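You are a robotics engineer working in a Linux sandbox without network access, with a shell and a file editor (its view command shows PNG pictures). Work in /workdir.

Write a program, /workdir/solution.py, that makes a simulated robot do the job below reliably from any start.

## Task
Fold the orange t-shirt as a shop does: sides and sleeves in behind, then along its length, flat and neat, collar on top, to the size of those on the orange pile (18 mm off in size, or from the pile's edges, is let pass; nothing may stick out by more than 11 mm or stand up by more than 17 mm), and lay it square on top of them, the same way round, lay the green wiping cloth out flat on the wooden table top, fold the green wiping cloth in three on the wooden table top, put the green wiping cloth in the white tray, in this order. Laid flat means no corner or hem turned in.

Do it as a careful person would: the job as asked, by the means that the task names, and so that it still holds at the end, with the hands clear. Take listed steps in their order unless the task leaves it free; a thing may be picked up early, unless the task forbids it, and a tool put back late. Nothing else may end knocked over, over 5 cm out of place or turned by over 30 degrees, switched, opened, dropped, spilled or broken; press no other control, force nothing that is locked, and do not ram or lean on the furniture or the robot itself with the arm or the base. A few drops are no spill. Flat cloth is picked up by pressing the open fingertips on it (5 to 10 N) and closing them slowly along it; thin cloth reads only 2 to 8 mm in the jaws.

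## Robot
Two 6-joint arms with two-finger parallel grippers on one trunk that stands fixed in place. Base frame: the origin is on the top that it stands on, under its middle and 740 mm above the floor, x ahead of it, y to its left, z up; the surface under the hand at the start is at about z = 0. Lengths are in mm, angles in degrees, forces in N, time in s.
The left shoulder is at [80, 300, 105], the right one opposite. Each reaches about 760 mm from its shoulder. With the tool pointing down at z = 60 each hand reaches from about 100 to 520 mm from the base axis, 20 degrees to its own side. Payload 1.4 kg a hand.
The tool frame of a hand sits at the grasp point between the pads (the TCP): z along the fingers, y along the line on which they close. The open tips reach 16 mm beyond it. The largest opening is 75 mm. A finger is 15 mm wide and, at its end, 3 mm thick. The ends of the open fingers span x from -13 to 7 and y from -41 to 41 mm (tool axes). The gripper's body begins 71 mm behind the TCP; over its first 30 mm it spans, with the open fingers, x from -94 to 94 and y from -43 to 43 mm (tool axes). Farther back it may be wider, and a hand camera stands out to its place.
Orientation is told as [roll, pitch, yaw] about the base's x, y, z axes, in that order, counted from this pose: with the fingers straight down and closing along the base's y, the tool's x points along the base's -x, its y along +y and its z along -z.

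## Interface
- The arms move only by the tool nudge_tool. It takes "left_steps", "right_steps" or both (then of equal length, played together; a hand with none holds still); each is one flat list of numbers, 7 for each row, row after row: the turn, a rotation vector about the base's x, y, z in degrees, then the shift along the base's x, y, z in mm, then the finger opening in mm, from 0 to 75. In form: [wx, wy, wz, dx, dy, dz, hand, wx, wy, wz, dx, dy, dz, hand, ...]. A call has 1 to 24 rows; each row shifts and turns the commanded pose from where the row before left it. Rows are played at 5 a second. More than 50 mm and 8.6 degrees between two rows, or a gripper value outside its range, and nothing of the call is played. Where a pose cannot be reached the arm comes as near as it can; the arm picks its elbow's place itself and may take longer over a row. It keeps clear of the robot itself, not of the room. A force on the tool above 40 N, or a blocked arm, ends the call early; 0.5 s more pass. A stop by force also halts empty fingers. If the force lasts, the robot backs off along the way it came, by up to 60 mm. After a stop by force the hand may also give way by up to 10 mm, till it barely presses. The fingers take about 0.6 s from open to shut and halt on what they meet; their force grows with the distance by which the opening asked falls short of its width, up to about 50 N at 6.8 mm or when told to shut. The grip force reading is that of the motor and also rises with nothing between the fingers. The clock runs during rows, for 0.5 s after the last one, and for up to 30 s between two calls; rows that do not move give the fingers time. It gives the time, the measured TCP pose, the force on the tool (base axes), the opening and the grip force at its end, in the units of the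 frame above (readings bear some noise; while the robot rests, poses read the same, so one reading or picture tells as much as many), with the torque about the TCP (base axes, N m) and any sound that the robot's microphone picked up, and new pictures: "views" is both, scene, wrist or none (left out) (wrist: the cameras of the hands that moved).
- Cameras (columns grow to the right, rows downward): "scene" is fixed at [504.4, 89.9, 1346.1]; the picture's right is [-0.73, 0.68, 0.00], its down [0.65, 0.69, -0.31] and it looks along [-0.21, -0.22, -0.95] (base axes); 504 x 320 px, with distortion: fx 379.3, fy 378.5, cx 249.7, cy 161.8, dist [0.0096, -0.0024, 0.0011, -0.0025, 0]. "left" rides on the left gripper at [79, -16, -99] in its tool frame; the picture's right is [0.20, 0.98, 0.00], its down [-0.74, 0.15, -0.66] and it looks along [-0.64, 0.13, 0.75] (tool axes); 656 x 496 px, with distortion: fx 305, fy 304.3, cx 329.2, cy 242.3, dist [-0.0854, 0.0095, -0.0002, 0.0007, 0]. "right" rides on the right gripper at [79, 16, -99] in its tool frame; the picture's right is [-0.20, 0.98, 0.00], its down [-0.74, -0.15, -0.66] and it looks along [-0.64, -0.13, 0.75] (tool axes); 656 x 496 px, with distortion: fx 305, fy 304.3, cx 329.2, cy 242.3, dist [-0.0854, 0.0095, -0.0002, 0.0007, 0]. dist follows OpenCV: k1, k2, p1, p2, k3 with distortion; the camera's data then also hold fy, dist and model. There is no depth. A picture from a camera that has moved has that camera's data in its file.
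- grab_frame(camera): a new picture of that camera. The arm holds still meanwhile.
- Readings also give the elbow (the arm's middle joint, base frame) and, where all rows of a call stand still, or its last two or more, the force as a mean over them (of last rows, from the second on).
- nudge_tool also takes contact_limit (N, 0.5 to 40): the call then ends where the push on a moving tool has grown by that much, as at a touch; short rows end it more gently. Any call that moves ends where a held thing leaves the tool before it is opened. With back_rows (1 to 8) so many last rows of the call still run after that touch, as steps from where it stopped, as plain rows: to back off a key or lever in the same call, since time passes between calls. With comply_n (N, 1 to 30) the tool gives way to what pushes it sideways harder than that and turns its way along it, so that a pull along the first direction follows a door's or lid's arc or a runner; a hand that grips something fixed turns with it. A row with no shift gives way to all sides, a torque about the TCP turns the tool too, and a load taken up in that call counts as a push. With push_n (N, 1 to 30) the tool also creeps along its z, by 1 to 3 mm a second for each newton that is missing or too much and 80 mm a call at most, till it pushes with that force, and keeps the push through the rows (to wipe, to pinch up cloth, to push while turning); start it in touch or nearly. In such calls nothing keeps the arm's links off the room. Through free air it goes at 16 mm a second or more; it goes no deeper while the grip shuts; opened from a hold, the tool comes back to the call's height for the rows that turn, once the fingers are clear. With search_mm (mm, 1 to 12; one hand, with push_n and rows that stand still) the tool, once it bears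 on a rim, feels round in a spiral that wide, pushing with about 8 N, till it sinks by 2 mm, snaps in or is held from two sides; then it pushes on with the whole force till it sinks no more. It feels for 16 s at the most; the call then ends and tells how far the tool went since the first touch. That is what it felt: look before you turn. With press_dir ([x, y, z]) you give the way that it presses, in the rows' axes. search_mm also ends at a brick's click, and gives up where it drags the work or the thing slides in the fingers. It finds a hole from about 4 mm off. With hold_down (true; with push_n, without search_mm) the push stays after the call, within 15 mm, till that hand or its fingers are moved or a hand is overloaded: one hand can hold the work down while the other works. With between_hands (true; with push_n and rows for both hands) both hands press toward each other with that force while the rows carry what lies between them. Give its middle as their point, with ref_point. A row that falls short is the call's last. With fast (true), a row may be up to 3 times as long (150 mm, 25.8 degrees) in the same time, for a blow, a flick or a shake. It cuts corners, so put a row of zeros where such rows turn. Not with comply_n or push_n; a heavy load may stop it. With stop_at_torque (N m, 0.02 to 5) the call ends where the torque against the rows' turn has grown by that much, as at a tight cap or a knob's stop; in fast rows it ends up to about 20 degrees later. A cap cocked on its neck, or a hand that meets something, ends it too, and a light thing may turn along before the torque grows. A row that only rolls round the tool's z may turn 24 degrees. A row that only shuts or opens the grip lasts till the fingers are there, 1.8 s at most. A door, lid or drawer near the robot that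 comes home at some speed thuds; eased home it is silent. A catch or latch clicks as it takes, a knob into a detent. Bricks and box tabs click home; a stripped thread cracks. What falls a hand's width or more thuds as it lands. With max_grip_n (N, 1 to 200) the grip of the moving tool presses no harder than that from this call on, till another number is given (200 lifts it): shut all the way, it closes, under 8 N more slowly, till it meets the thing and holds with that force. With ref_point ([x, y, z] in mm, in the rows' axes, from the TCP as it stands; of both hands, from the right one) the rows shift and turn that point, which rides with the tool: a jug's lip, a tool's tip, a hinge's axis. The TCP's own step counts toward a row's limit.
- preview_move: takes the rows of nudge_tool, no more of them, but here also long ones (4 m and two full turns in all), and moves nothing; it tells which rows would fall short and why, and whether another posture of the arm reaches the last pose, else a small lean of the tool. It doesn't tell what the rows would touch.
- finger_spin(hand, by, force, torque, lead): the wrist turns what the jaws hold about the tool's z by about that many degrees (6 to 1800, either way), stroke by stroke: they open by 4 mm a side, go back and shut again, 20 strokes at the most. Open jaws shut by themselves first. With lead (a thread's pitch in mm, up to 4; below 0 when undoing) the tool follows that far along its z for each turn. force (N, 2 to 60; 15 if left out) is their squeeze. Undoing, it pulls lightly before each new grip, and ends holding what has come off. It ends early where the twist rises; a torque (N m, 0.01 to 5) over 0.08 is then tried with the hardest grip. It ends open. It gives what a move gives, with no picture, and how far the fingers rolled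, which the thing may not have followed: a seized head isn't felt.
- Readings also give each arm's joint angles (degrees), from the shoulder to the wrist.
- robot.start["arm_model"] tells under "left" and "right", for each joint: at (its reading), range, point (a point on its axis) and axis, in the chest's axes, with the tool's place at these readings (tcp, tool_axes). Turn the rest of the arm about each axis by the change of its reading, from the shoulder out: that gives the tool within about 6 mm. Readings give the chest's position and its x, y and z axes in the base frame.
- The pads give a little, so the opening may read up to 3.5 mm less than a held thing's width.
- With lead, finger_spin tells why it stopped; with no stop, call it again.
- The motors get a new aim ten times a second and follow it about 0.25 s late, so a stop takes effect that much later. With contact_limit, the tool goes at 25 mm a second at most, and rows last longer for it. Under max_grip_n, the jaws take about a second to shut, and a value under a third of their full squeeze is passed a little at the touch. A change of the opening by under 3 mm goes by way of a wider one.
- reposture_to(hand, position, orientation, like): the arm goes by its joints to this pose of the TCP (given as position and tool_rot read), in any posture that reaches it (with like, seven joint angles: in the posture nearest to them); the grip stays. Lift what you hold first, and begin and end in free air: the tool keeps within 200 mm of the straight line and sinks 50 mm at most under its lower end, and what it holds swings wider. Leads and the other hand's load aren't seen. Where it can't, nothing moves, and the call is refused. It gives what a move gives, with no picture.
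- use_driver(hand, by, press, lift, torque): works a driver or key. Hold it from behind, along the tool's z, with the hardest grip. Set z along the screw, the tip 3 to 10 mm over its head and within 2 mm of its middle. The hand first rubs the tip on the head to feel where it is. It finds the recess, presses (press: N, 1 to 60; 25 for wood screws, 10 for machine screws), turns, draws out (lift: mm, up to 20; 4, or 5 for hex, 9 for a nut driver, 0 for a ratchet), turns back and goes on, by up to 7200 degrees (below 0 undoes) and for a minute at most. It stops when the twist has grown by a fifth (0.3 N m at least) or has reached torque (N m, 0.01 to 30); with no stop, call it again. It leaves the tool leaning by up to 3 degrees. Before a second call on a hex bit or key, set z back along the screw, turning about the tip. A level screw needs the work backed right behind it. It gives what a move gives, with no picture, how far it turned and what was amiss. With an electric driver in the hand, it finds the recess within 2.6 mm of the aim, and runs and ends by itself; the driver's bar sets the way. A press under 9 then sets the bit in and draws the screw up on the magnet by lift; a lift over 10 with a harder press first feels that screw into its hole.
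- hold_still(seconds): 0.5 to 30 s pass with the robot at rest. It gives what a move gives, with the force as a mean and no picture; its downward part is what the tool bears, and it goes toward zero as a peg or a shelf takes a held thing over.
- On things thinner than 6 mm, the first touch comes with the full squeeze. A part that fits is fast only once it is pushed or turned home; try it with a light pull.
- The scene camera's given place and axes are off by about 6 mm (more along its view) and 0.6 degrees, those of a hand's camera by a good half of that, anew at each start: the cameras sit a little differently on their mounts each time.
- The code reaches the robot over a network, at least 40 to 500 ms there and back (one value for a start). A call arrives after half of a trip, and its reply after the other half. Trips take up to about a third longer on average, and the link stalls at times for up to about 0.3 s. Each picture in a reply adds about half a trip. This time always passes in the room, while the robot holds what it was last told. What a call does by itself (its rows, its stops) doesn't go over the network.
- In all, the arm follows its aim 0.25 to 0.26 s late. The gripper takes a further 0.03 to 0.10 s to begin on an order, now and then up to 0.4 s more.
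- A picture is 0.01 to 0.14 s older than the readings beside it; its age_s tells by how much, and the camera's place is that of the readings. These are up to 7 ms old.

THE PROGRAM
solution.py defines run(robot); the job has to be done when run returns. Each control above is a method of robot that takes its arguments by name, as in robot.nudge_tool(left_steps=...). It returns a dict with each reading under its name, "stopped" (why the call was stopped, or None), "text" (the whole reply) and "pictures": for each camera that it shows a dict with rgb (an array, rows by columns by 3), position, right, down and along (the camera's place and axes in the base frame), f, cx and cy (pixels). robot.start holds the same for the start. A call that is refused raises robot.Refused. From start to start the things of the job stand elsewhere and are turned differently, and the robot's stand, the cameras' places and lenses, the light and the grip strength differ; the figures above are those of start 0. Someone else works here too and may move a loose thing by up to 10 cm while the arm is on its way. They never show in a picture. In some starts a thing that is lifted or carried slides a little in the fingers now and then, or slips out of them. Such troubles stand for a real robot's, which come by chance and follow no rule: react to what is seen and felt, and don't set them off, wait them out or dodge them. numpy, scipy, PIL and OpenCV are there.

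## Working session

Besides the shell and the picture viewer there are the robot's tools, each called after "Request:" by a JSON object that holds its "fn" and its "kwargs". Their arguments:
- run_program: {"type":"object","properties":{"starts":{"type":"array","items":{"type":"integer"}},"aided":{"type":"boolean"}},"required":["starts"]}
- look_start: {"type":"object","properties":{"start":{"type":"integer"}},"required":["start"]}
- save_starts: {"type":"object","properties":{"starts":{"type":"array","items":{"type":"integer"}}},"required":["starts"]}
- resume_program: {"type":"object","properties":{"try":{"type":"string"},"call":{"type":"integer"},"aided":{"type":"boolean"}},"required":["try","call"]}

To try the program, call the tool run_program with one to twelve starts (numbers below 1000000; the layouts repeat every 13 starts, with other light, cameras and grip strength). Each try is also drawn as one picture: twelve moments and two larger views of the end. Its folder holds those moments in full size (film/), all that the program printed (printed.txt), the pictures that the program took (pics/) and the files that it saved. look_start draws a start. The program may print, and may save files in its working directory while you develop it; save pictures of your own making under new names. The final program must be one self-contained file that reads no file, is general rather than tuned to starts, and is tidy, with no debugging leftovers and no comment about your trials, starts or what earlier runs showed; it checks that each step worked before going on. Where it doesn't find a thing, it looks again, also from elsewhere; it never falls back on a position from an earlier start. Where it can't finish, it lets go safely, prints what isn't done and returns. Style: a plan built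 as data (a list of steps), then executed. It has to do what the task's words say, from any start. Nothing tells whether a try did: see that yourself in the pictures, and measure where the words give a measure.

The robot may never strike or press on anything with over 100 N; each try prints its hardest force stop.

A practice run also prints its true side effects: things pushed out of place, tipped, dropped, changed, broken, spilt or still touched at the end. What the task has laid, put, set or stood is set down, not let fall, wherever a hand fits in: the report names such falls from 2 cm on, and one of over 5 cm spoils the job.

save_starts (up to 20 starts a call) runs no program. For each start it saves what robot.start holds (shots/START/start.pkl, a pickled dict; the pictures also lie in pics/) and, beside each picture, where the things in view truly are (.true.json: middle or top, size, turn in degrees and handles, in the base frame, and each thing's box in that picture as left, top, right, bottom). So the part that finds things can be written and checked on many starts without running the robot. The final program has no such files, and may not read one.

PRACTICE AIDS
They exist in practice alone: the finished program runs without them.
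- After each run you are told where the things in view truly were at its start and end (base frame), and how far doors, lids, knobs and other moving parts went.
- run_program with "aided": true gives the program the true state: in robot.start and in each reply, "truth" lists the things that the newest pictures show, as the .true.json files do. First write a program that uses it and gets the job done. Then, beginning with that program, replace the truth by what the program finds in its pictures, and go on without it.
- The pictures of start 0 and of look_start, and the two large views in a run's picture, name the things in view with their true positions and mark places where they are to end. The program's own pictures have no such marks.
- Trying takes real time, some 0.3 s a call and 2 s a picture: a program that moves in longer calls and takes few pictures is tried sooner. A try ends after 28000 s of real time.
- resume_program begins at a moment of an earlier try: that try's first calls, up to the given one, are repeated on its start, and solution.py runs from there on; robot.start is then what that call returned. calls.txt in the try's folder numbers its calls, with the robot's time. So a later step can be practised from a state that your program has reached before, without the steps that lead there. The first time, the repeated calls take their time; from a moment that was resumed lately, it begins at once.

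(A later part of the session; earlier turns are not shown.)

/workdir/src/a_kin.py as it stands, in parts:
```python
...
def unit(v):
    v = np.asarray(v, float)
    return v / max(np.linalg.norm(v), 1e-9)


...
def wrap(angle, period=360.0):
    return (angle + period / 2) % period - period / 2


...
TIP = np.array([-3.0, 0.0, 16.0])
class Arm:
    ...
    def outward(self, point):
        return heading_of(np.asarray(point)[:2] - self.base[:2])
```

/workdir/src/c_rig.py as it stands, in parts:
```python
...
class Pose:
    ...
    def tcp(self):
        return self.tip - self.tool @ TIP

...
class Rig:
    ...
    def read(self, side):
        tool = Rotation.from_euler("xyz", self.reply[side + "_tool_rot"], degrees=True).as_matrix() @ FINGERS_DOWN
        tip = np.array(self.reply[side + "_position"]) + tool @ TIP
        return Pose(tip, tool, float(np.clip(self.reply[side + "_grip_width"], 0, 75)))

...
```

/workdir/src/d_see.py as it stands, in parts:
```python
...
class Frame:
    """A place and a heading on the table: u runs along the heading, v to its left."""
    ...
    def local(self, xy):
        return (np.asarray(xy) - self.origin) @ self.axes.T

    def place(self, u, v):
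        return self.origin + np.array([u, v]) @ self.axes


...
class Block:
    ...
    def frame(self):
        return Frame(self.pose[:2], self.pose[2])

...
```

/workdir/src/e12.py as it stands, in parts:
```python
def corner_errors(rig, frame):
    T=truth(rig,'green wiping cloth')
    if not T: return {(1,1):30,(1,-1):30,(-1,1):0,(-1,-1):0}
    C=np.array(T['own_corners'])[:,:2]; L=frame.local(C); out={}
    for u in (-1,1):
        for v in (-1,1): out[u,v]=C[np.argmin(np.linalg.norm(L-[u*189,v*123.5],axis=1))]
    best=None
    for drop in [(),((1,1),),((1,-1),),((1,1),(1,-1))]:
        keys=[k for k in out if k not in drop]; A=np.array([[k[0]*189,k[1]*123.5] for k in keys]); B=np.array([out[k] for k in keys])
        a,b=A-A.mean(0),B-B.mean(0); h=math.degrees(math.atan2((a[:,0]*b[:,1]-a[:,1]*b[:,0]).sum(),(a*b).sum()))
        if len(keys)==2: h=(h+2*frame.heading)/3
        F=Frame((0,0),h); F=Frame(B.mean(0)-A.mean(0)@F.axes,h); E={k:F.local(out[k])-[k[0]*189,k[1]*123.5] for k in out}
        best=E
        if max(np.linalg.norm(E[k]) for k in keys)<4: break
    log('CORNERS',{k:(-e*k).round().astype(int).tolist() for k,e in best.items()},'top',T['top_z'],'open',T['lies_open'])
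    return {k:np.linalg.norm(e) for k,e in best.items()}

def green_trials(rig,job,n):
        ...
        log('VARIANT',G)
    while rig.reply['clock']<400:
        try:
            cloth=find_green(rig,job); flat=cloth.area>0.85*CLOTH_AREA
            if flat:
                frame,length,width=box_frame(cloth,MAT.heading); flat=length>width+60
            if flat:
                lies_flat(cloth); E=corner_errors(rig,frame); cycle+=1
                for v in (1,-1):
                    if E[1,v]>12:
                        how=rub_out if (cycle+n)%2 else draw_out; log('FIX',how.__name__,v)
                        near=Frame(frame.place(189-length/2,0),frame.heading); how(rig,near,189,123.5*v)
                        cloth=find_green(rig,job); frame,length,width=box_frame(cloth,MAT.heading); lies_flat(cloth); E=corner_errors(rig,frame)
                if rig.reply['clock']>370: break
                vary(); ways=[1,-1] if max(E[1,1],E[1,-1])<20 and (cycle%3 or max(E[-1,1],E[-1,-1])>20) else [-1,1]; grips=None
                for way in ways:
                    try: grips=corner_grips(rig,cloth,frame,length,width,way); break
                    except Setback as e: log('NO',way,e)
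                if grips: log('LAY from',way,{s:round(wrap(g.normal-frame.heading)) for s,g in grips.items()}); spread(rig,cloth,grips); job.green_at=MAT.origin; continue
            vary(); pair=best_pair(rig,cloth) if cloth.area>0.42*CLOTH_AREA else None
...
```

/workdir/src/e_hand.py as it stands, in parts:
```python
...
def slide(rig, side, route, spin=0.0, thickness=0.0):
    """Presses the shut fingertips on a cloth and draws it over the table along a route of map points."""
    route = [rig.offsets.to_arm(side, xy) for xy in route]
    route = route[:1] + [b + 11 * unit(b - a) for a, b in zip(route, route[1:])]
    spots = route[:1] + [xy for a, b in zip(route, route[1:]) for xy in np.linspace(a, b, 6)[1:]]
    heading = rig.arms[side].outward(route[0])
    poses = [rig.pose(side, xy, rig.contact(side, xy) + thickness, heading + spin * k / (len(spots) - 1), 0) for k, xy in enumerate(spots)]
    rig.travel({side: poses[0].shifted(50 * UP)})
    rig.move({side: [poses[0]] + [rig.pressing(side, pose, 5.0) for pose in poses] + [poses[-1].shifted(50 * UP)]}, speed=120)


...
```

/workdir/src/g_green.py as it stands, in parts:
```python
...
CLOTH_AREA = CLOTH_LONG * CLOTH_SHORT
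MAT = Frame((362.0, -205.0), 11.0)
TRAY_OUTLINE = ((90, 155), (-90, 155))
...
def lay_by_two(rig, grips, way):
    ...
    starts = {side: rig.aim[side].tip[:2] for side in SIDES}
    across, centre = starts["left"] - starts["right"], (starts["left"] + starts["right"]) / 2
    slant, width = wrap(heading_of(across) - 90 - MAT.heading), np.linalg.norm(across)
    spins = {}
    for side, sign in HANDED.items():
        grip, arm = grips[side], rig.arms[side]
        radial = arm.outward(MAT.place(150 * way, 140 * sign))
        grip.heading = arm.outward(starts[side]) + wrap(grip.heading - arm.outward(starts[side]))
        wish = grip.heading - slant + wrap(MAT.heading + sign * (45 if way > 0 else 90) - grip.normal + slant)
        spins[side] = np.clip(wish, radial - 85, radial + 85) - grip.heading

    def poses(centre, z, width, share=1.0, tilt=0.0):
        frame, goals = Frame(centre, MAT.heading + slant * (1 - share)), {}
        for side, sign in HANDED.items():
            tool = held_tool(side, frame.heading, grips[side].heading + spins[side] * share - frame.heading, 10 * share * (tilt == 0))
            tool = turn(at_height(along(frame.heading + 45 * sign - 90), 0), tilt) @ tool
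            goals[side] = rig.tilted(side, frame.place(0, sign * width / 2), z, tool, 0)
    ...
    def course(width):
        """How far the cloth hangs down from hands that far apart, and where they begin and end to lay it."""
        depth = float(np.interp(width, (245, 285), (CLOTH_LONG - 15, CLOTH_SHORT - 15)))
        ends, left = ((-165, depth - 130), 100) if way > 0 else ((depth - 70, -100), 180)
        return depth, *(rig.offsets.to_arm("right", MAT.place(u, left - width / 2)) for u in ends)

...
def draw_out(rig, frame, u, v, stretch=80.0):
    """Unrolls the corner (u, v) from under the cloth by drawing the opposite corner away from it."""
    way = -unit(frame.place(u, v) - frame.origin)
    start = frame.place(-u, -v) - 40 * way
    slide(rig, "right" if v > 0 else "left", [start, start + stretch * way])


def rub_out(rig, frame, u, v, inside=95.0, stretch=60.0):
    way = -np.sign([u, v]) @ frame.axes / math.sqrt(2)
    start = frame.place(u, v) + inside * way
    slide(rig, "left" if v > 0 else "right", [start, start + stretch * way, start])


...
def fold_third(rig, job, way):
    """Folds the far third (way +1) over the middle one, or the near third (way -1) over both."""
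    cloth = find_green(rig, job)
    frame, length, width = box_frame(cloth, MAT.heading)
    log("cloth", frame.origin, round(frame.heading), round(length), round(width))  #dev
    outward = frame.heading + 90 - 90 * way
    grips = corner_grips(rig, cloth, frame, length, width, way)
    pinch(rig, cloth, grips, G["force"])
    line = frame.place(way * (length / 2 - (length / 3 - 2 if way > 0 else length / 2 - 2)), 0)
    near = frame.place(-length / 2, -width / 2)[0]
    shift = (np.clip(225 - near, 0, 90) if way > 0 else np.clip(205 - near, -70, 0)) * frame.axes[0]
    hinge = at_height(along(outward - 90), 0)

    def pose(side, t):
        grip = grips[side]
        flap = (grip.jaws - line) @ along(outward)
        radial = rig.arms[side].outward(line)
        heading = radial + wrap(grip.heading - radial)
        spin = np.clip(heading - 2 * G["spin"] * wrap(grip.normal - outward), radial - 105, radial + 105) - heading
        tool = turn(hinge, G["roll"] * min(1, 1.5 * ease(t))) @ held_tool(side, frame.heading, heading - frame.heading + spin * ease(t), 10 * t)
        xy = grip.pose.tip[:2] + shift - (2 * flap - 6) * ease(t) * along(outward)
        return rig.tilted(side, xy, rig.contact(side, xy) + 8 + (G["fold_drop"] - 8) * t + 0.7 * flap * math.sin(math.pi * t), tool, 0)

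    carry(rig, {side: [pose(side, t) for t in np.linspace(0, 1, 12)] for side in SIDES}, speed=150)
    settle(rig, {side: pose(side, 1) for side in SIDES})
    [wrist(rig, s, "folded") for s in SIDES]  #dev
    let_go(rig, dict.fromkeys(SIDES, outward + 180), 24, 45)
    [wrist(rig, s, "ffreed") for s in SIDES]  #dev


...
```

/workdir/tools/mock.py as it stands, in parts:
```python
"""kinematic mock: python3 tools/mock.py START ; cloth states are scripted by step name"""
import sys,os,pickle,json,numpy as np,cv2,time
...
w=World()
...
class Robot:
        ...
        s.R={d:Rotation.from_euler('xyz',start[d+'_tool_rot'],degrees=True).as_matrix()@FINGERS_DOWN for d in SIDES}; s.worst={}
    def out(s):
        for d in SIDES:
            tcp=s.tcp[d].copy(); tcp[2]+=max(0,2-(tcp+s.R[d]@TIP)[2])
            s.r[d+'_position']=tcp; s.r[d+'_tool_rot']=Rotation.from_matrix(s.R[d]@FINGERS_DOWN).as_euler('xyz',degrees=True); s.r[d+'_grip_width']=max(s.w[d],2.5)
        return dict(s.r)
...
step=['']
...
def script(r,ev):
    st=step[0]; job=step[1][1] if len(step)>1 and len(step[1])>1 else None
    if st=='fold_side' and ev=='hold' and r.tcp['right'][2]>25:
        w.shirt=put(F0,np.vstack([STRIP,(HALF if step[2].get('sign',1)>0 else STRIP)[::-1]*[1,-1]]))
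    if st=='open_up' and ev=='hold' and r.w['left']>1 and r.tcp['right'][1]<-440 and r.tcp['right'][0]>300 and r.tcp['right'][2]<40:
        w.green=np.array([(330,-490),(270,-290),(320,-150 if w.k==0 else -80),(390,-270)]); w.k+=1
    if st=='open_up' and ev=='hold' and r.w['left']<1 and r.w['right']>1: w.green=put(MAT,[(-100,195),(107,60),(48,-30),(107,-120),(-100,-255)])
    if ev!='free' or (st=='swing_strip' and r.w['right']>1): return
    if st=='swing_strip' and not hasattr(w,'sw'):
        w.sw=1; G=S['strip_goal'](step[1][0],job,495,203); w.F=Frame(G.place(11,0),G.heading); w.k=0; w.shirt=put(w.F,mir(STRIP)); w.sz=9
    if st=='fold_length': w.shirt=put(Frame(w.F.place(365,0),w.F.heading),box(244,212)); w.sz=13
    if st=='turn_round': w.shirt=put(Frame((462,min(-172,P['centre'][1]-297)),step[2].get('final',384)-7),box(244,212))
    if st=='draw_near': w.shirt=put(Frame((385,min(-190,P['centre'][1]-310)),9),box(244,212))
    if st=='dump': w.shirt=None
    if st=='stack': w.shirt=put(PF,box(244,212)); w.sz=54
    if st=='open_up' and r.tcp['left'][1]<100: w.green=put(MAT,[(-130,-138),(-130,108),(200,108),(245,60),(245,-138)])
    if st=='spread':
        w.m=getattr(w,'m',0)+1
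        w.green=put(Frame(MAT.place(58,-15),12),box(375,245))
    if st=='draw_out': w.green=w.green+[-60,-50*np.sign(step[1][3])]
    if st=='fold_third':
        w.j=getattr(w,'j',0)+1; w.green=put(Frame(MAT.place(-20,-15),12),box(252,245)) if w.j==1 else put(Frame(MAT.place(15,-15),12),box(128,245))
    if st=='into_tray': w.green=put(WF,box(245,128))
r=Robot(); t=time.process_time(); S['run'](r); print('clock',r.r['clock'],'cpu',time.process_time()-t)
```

```bash
cd /workdir; python3 - <<'EOF'
def sub(path, old, new, count=1):
    s=open(path).read(); assert old in s, (path, old[:60]); open(path,'w').write(s.replace(old,new,count))
p='src/g_green.py'
sub(p,'MAT = Frame((362.0, -205.0), 11.0)','MAT = Frame((385.0, -258.0), 18.0)')
sub(p,'((-165, depth - 130), 100) if way > 0 else ((depth - 70, -100), 180)','((-178, depth - 138), 114) if way > 0 else ((depth - 50, -90), 235)')
sub(p,'wrap(MAT.heading + sign * (45 if way > 0 else 90) - grip.normal + slant)','wrap(MAT.heading + sign * (60 + 15 * sign if way > 0 else 90) - grip.normal + slant)')
sub(p,'slide(rig, "right" if v > 0 else "left", [start, start + stretch * way])','slide(rig, "right", [start, start + stretch * way])')
sub(p,'slide(rig, "left" if v > 0 else "right", [start, start + stretch * way, start])','slide(rig, "right", [start, start + stretch * way, start])')
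sub(p,'''    near = frame.place(-length / 2, -width / 2)[0]
    shift = (np.clip(225 - near, 0, 90) if way > 0 else np.clip(205 - near, -70, 0)) * frame.axes[0]
''','''    near = MAT.local(frame.place(-length / 2, 0))[0]
    shift = (np.clip(-185 - near, 0, 100) if way > 0 else np.clip(-195 - near, -60, 0)) * frame.axes[0]
''')
sub('src/e_hand.py','''    heading = rig.arms[side].outward(route[0])
''','''    close = min(np.linalg.norm(xy - rig.arms[side].base[:2]) for xy in route) < 195
    heading = rig.arms[side].outward(np.mean(route, axis=0)) + 80 * close
''')
sub('src/e12.py','for v in (1,-1):\n                    if E','for v in (-1,1):\n                    if E')
sub('src/e12.py',"near=Frame(frame.place(189-length/2,0),frame.heading); how(rig,near,189,123.5*v)","near=Frame(frame.place(189-length/2,0),frame.heading); how(rig,near,189,123.5*v); job.green_at=MAT.origin")
p='tools/mock.py'
sub(p,"put(MAT,[(-100,195),(107,60),(48,-30),(107,-120),(-100,-255)])","put(MAT,[(-90,250),(117,115),(58,25),(117,-65),(-90,-200)])")
sub(p,"put(MAT,[(-130,-138),(-130,108),(200,108),(245,60),(245,-138)])","put(MAT,[(-138,-123),(-138,123),(200,123),(240,70),(240,-123)])")
sub(p,"put(Frame(MAT.place(58,-15),12),box(375,245))","put(Frame(MAT.place(51,0),18),box(375,245))")
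sub(p,"w.green+[-60,-50*np.sign(step[1][3])]","w.green+([-50,-62] if step[1][3]>0 else [-77,21])")
sub(p,"put(Frame(MAT.place(-20,-15),12),box(252,245))","put(Frame(MAT.place(-55,0),18),box(252,245))")
sub(p,"put(Frame(MAT.place(15,-15),12),box(128,245))","put(Frame(MAT.place(0,0),18),box(128,245))")
sub(p,"s.r[d+'_position']=tcp;","s.r[d+'_position']=tcp+(s.slack() if d=='right' else 0);")
sub(p,"    def out(s):","""    def slack(s):
        v=s.tcp['left']+s.R['left']@TIP-s.tcp['right']-s.R['right']@TIP; lim=420 if step[0]=='open_up' and not getattr(w,'bat',0) else 220
        return unit(v)*max(np.linalg.norm(v)-lim,0) if step[0] in('open_up','spread') and max(s.w.values())<1 and s.tcp['right'][2]>150 else 0
    def out(s):""")
sub(p,"and r.w['right']>1: w.green=put(MAT,[(-90","and r.w['right']>1: w.bat=1; w.green=put(MAT,[(-90")
EOF
tools/build.sh a_kin.py b_cam.py c_rig.py d_see.py e_hand.py f_shirt.py g_green.py dev.py e12.py;  timeout 500 python3 tools/mock.py 0; cut -c1-200 /tmp/mock/log.txt | grep  "!!\|>>\|^edge\|SETB\|NO\|LAY\|survey\|first" | (head -50; echo ...; tail -24)
```

```text
built
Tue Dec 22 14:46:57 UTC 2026
clock 382.8 cpu 9.724906579999999
>> dump
LAY open_up
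>> open_up
edge right [ 129.6 -606.5] [ 126.6 -605.8] head -92 tool [0.0, 0.0, -1.0] normal 178
edge right [ 322.2 -173.9] [ 322.8 -171.3] head 3 tool [0.0, 0.0, -1.0] normal 93
edge left [ 322.3 -104. ] [ 320.7 -103. ] head 3 tool [0.01, -0.17, -0.98] normal 93
edge right [ 443.4 -123. ] [ 444.6 -121.5] head 130 tool [0.0, 0.0, -1.0] normal 40
   !! {'gap': 116}
   !! {'gap': 106}
   !! {'gap': 117}
   !! {'gap': 104}
>> rub_out
>> rub_out
LAY from -1 {'left': 136, 'right': -132}
>> spread
edge left [ 228.7 -191.5] [ 227.1 -191. ] head -116 tool [0.16, -0.25, -0.95] normal 154
edge right [ 297.5 -405.3] [ 297.8 -408.2] head -24 tool [0.0, 0.0, -1.0] normal 246
>> draw_out
>> draw_out
LAY from -1 {'left': 122, 'right': -92}
>> spread
   !! {'gap': 58}
edge left [ 105.4 -232.8] [ 104.  -232.3] head -130 tool [-0.07, -0.34, -0.94] normal 140
edge right [ 174.8 -442.6] [ 173.9 -443.3] head -164 tool [0.0, 0.0, -1.0] normal 286
   !! {'gap': 66}
   !! {'gap': 69}
   !! {'gap': 78}
   !! {'gap': 75}
   !! {'gap': 60}
>> rub_out
>> rub_out
LAY from -1 {'left': 136, 'right': -137}
>> spread
edge left [ 234.  -194.2] [ 234.1 -192.3] head -116 tool [0.14, -0.3, -0.94] normal 154
edge right [ 302.2 -398. ] [ 301.5 -401.5] head -30 tool [0.0, 0.0, -1.0] normal 240
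>> draw_out
>> draw_out
LAY from -1 {'left': 114, 'right': 177}
>> spread
   !! {'gap': 53}
edge left [ 102.7 -231.4] [ 101.7 -230.2] head -138 tool [0.02, -0.33, -0.94] normal 132
edge right [ 173.4 -445.3] [ 171.5 -446.6] head -75 tool [0.0, 0.0, -1.0] normal 195
   !! {'gap': 64}
   !! {'gap': 68}
   !! {'gap': 66}
   !! {'gap': 58}
   !! {'gap': 58}
>> rub_out
>> rub_out
LAY from -1 {'left': 136, 'right': -137}
...
```

```bash
cd /workdir; ls; wc -l src/*; cat tools/build.sh; cat src/a_kin.py src/b_cam.py
```

```text
old
pics
runs
shots
solution.py
src
start0
tools
v
   162 src/a_kin.py
    61 src/b_cam.py
   198 src/c_rig.py
   257 src/d_see.py
    77 src/dev.py
    21 src/e10.py
    24 src/e11.py
    71 src/e12.py
    56 src/e2.py
    40 src/e3.py
    40 src/e4.py
    69 src/e5.py
    47 src/e6.py
    12 src/e7.py
    67 src/e8.py
    15 src/e9.py
   304 src/e_hand.py
   196 src/f_shirt.py
   332 src/g_green.py
    90 src/x1.py
   101 src/x2.py
  2240 total
#!/bin/bash
# usage: build.sh files...  (concatenates src parts into solution.py)
cd /workdir/src; cat "$@" > ../solution.py; python3 -m py_compile ../solution.py && echo built; rm -rf ../__pycache__; date
import math

import cv2
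import numpy as np
from scipy import ndimage, optimize, spatial
from scipy.spatial.transform import Rotation

SIDES = ("left", "right")
UP = np.array([0.0, 0.0, 1.0])


# ---------------------------------------------------------------- geometry

def unit(v):
    v = np.asarray(v, float)
    return v / max(np.linalg.norm(v), 1e-9)


def heading_of(v):
    return math.degrees(math.atan2(v[1], v[0]))


def along(heading):
    return np.array([math.cos(math.radians(heading)), math.sin(math.radians(heading))])


def wrap(angle, period=360.0):
    return (angle + period / 2) % period - period / 2


def at_height(xy, z):
    return np.array([xy[0], xy[1], z], float)


def turn(axis, degrees):
    return Rotation.from_rotvec(unit(axis) * math.radians(degrees)).as_matrix()


def turn_between(a, b):
    """Rotation vector in degrees that takes the axes a to the axes b."""
    return Rotation.from_matrix(b @ a.T).as_rotvec(degrees=True)


FINGERS_DOWN = np.diag([-1.0, 1.0, -1.0])


def tool_axes(heading, lean=0.0, roll=0.0):
    """Fingers down, closing across `heading`; the tips lean toward it, and roll toward its left."""
    return turn(UP, heading) @ turn([1, 0, 0], roll) @ turn([0, 1, 0], -lean) @ FINGERS_DOWN


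# -------------------------------------------------------------- kinematics

TIP = np.array([-3.0, 0.0, 16.0])


class Arm:
    """Closed-form model of one arm. Poses are those of the point between the fingertips."""

    JOINTS = (0, 1, 3, 4, 5, 6)
    STIFFNESS = np.array([80.0, 80.0, 80.0, 10.0, 10.0, 10.0])

    def __init__(self, side, start):
        model = start["arm_model"][side]
        points = np.array(model["point"]) + np.array(start["chest position"])
        axes = np.array(model["tool_axes"]).T
        self.mirror = np.diag([1.0, -1.0 if side == "left" else 1.0, 1.0])
        self.base = np.array([points[0][0], points[0][1], points[1][2]])
        self.offset = np.linalg.norm(points[1][:2] - points[0][:2])
        self.upper = np.linalg.norm(points[3] - points[1])
        self.fore = np.linalg.norm(points[4] - points[3])
        fore = points[4] - points[3]
        self.crook = model["at"][1] + model["at"][3] - math.degrees(math.atan2(np.hypot(*fore[:2]), fore[2]))
        wrist = points[6] + axes[:, 2] * ((points[5] - points[6]) @ axes[:, 2])
        self.link = np.linalg.norm(wrist - points[4])
        tcp = np.array(model["tcp"]) + np.array(start["chest position"])
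        self.hand = axes.T @ (tcp - wrist) * [1, 0, 1] + TIP
        self.limits = np.array([model["range"][j] for j in self.JOINTS], float)

    def frames(self, q):
        """Points on the six joint axes, the axes, the tip and the tool's axes."""
        a1, a2, a3, a4, a5, a6 = np.radians(q)
        out = np.array([math.cos(a1), math.sin(a1), 0.0])
        across = np.array([-math.sin(a1), math.cos(a1), 0.0])
        ray = lambda angle: math.sin(angle) * out + math.cos(angle) * UP
        shoulder = self.offset * out
        elbow = shoulder + self.upper * ray(a2)
        knuckle = elbow + self.fore * ray(a2 + a3 - math.radians(self.crook))
        wrist = knuckle + self.link * ray(a2 + a3 + a4)
        z = math.sin(a5) * ray(a2 + a3 + a4) + math.cos(a5) * across
        hinge = ray(a2 + a3 + a4 + math.pi / 2)
        x = math.cos(a6) * hinge + math.sin(a6) * np.cross(z, hinge)
        m = self.mirror
        tool = np.column_stack([m @ x, np.cross(m @ z, m @ x), m @ z])
        points = np.array([0 * UP, shoulder, elbow, knuckle, wrist, wrist]) @ m + self.base
        axes = np.array([UP, across, across, across, hinge, z]) @ m * m[1, 1]
        return points, axes, points[4] + tool @ self.hand, tool

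    def solve(self, tip, tool):
        """Joint angles for a pose, and the margin (degrees, or mm of stretch) that the first five joints have left."""
        m = self.mirror
        wrist = m @ (tip - tool @ self.hand - self.base)
        x, z = m @ tool[:, 0], m @ tool[:, 2]
        a1 = math.atan2(wrist[1], wrist[0])
        out = np.array([math.cos(a1), math.sin(a1), 0.0])
        across = np.array([-math.sin(a1), math.cos(a1), 0.0])
        pitch = math.atan2(z @ out, z[2]) % (2 * math.pi)
        a5 = math.acos(np.clip(z @ across, -1, 1))
        hinge = math.cos(pitch) * out - math.sin(pitch) * UP
        a6 = math.atan2(x @ np.cross(z, hinge), x @ hinge)
        r = wrist @ out - self.link * math.sin(pitch) - self.offset
        h = wrist[2] - self.link * math.cos(pitch)
        span = math.hypot(r, h)
        bend = math.acos(np.clip((span ** 2 - self.upper ** 2 - self.fore ** 2) / (2 * self.upper * self.fore), -1, 1))
        a2 = math.atan2(r, h) - math.atan2(self.fore * math.sin(bend), self.upper + self.fore * math.cos(bend))
        a3 = bend + math.radians(self.crook)
        q = np.degrees([a1, a2, a3, pitch - a2 - a3, a5, a6])
        room = np.minimum(q - self.limits[:, 0], self.limits[:, 1] - q)
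        return q, min(room[:5].min(), self.upper + self.fore - span)

    def jacobian(self, q):
        points, axes, tip, _ = self.frames(q)
        return np.vstack([np.cross(axes, tip - points).T / 1000, axes.T])

    def pushing(self, tip, tool, force):
        """The pose to command so that the soft joints, held at the given pose, push with `force`."""
        q, _ = self.solve(tip, tool)
        torque = self.jacobian(q)[:3].T @ force
        return self.frames(q + np.degrees(torque / self.STIFFNESS))[2:]

    def easy_lean(self, tip, heading, roll=0.0, least=0.0, most=90.0, margin=8.0):
        """The smallest lean from `least` on at which the pose is reached with a margin, else the best one."""
        leans = np.arange(least, most + 0.1, 2.0)
        margins = np.array([self.solve(tip, tool_axes(heading, lean, roll))[1] for lean in leans])
        return leans[np.argmax(np.minimum(margins, margin))]

    def eased(self, tip, tool, margin=6.0):
        """The tool's axes, tilted away from the shoulder no more than the arm needs to get there."""
        hand, ray, best, most = unit(tool @ self.hand), unit(tip - self.base), tool, -math.inf
        for tilt in np.arange(0, math.degrees(math.acos(min(hand @ ray, 1))) + 1, 1.5):
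            tilted = turn(np.cross(hand, ray), tilt) @ tool
            if tilt and (tip - tilted @ self.hand - self.base)[:2] @ unit(ray[:2]) < 60:
                break
            room = self.solve(tip, tilted)[1]
            if room >= margin:
                return tilted
            if room > most:
                best, most = tilted, room
        return best

    def nearest(self, tip, tool, margin=2.5):
        """The pose itself if it is within reach, else one close to it that is."""
        tool = self.eased(tip, tool, margin)
        q, room = self.solve(tip, tool)
        low, high = self.limits[:, 0] + margin, self.limits[:, 1] - margin
        if room >= margin and low[5] <= q[5] <= high[5]:
            return tip, tool
        low[2] = self.crook + 11
        return self.frames(np.clip(q, low, high))[2:]

    def outward(self, point):
        return heading_of(np.asarray(point)[:2] - self.base[:2])


# ----------------------------------------------------------------- cameras

class Camera:
    """One picture with the place and lens of the camera that took it."""

    def __init__(self, picture):
        self.rgb = np.ascontiguousarray(np.asarray(picture["rgb"], np.uint8))
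        self.position = np.array(picture["position"], float)
        axes = np.column_stack([picture["right"], picture["down"], picture["along"]])
        self.axes = Rotation.from_matrix(axes).as_matrix()
        self.focal = np.array([picture["f"], picture.get("fy", picture["f"])], float)
        self.centre = np.array([picture["cx"], picture["cy"]], float)
        self.dist = np.array(picture.get("dist", np.zeros(5)), float)

    def project(self, points):
        """Pixels of base-frame points; far outside the picture for points out of view."""
        local = (np.asarray(points, float) - self.position) @ self.axes
        depth = local[..., 2]
        x, y = (local[..., k] / np.maximum(depth, 1.0) for k in (0, 1))
        r2 = x * x + y * y
        k1, k2, p1, p2, k3 = self.dist
        gain = 1 + r2 * (k1 + r2 * (k2 + r2 * k3))
        bent = np.stack([x * gain + 2 * p1 * x * y + p2 * (r2 + 2 * x * x),
                         y * gain + p1 * (r2 + 2 * y * y) + 2 * p2 * x * y], -1)
        return np.where(((depth > 1) & (r2 < 4))[..., None], bent * self.focal + self.centre, -1e4)

    def rays(self, pixels):
        lens = np.array([[self.focal[0], 0, self.centre[0]], [0, self.focal[1], self.centre[1]], [0, 0, 1]])
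        flat = cv2.undistortPoints(np.asarray(pixels, float).reshape(-1, 1, 2), lens, self.dist).reshape(-1, 2)
        return np.column_stack([flat, np.ones(len(flat))]) @ self.axes.T

    def on_level(self, pixels, z=0.0):
        rays = self.rays(pixels)
        return (self.position + rays * ((z - self.position[2]) / rays[:, 2:]))[:, :2]


class Grid:
    """A map of a level: the picture's top is far from the robot, its left is the robot's left."""

    def __init__(self, x_range, y_range, cell):
        self.top, self.left, self.cell = x_range[1], y_range[1], cell
        self.shape = (int((x_range[1] - x_range[0]) / cell), int((y_range[1] - y_range[0]) / cell))

    def to_base(self, cols_rows):
        cols_rows = np.asarray(cols_rows, float)
        return np.stack([self.top - cols_rows[..., 1] * self.cell, self.left - cols_rows[..., 0] * self.cell], -1)

    def to_cells(self, xy):
        xy = np.asarray(xy, float)
        return np.stack([self.left - xy[..., 1], self.top - xy[..., 0]], -1) / self.cell

    def points(self):
        return self.to_base(np.stack(np.meshgrid(np.arange(self.shape[1]), np.arange(self.shape[0])), -1))

    def draw(self, camera, image, z=0.0, interpolation=cv2.INTER_LINEAR):
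        """What `image` (aligned with the camera's picture) shows on the level z."""
        xy = self.points()
        pixels = camera.project(np.dstack([xy, np.full(self.shape, float(z))])).astype(np.float32)
        return cv2.remap(image, pixels[..., 0], pixels[..., 1], interpolation)
```

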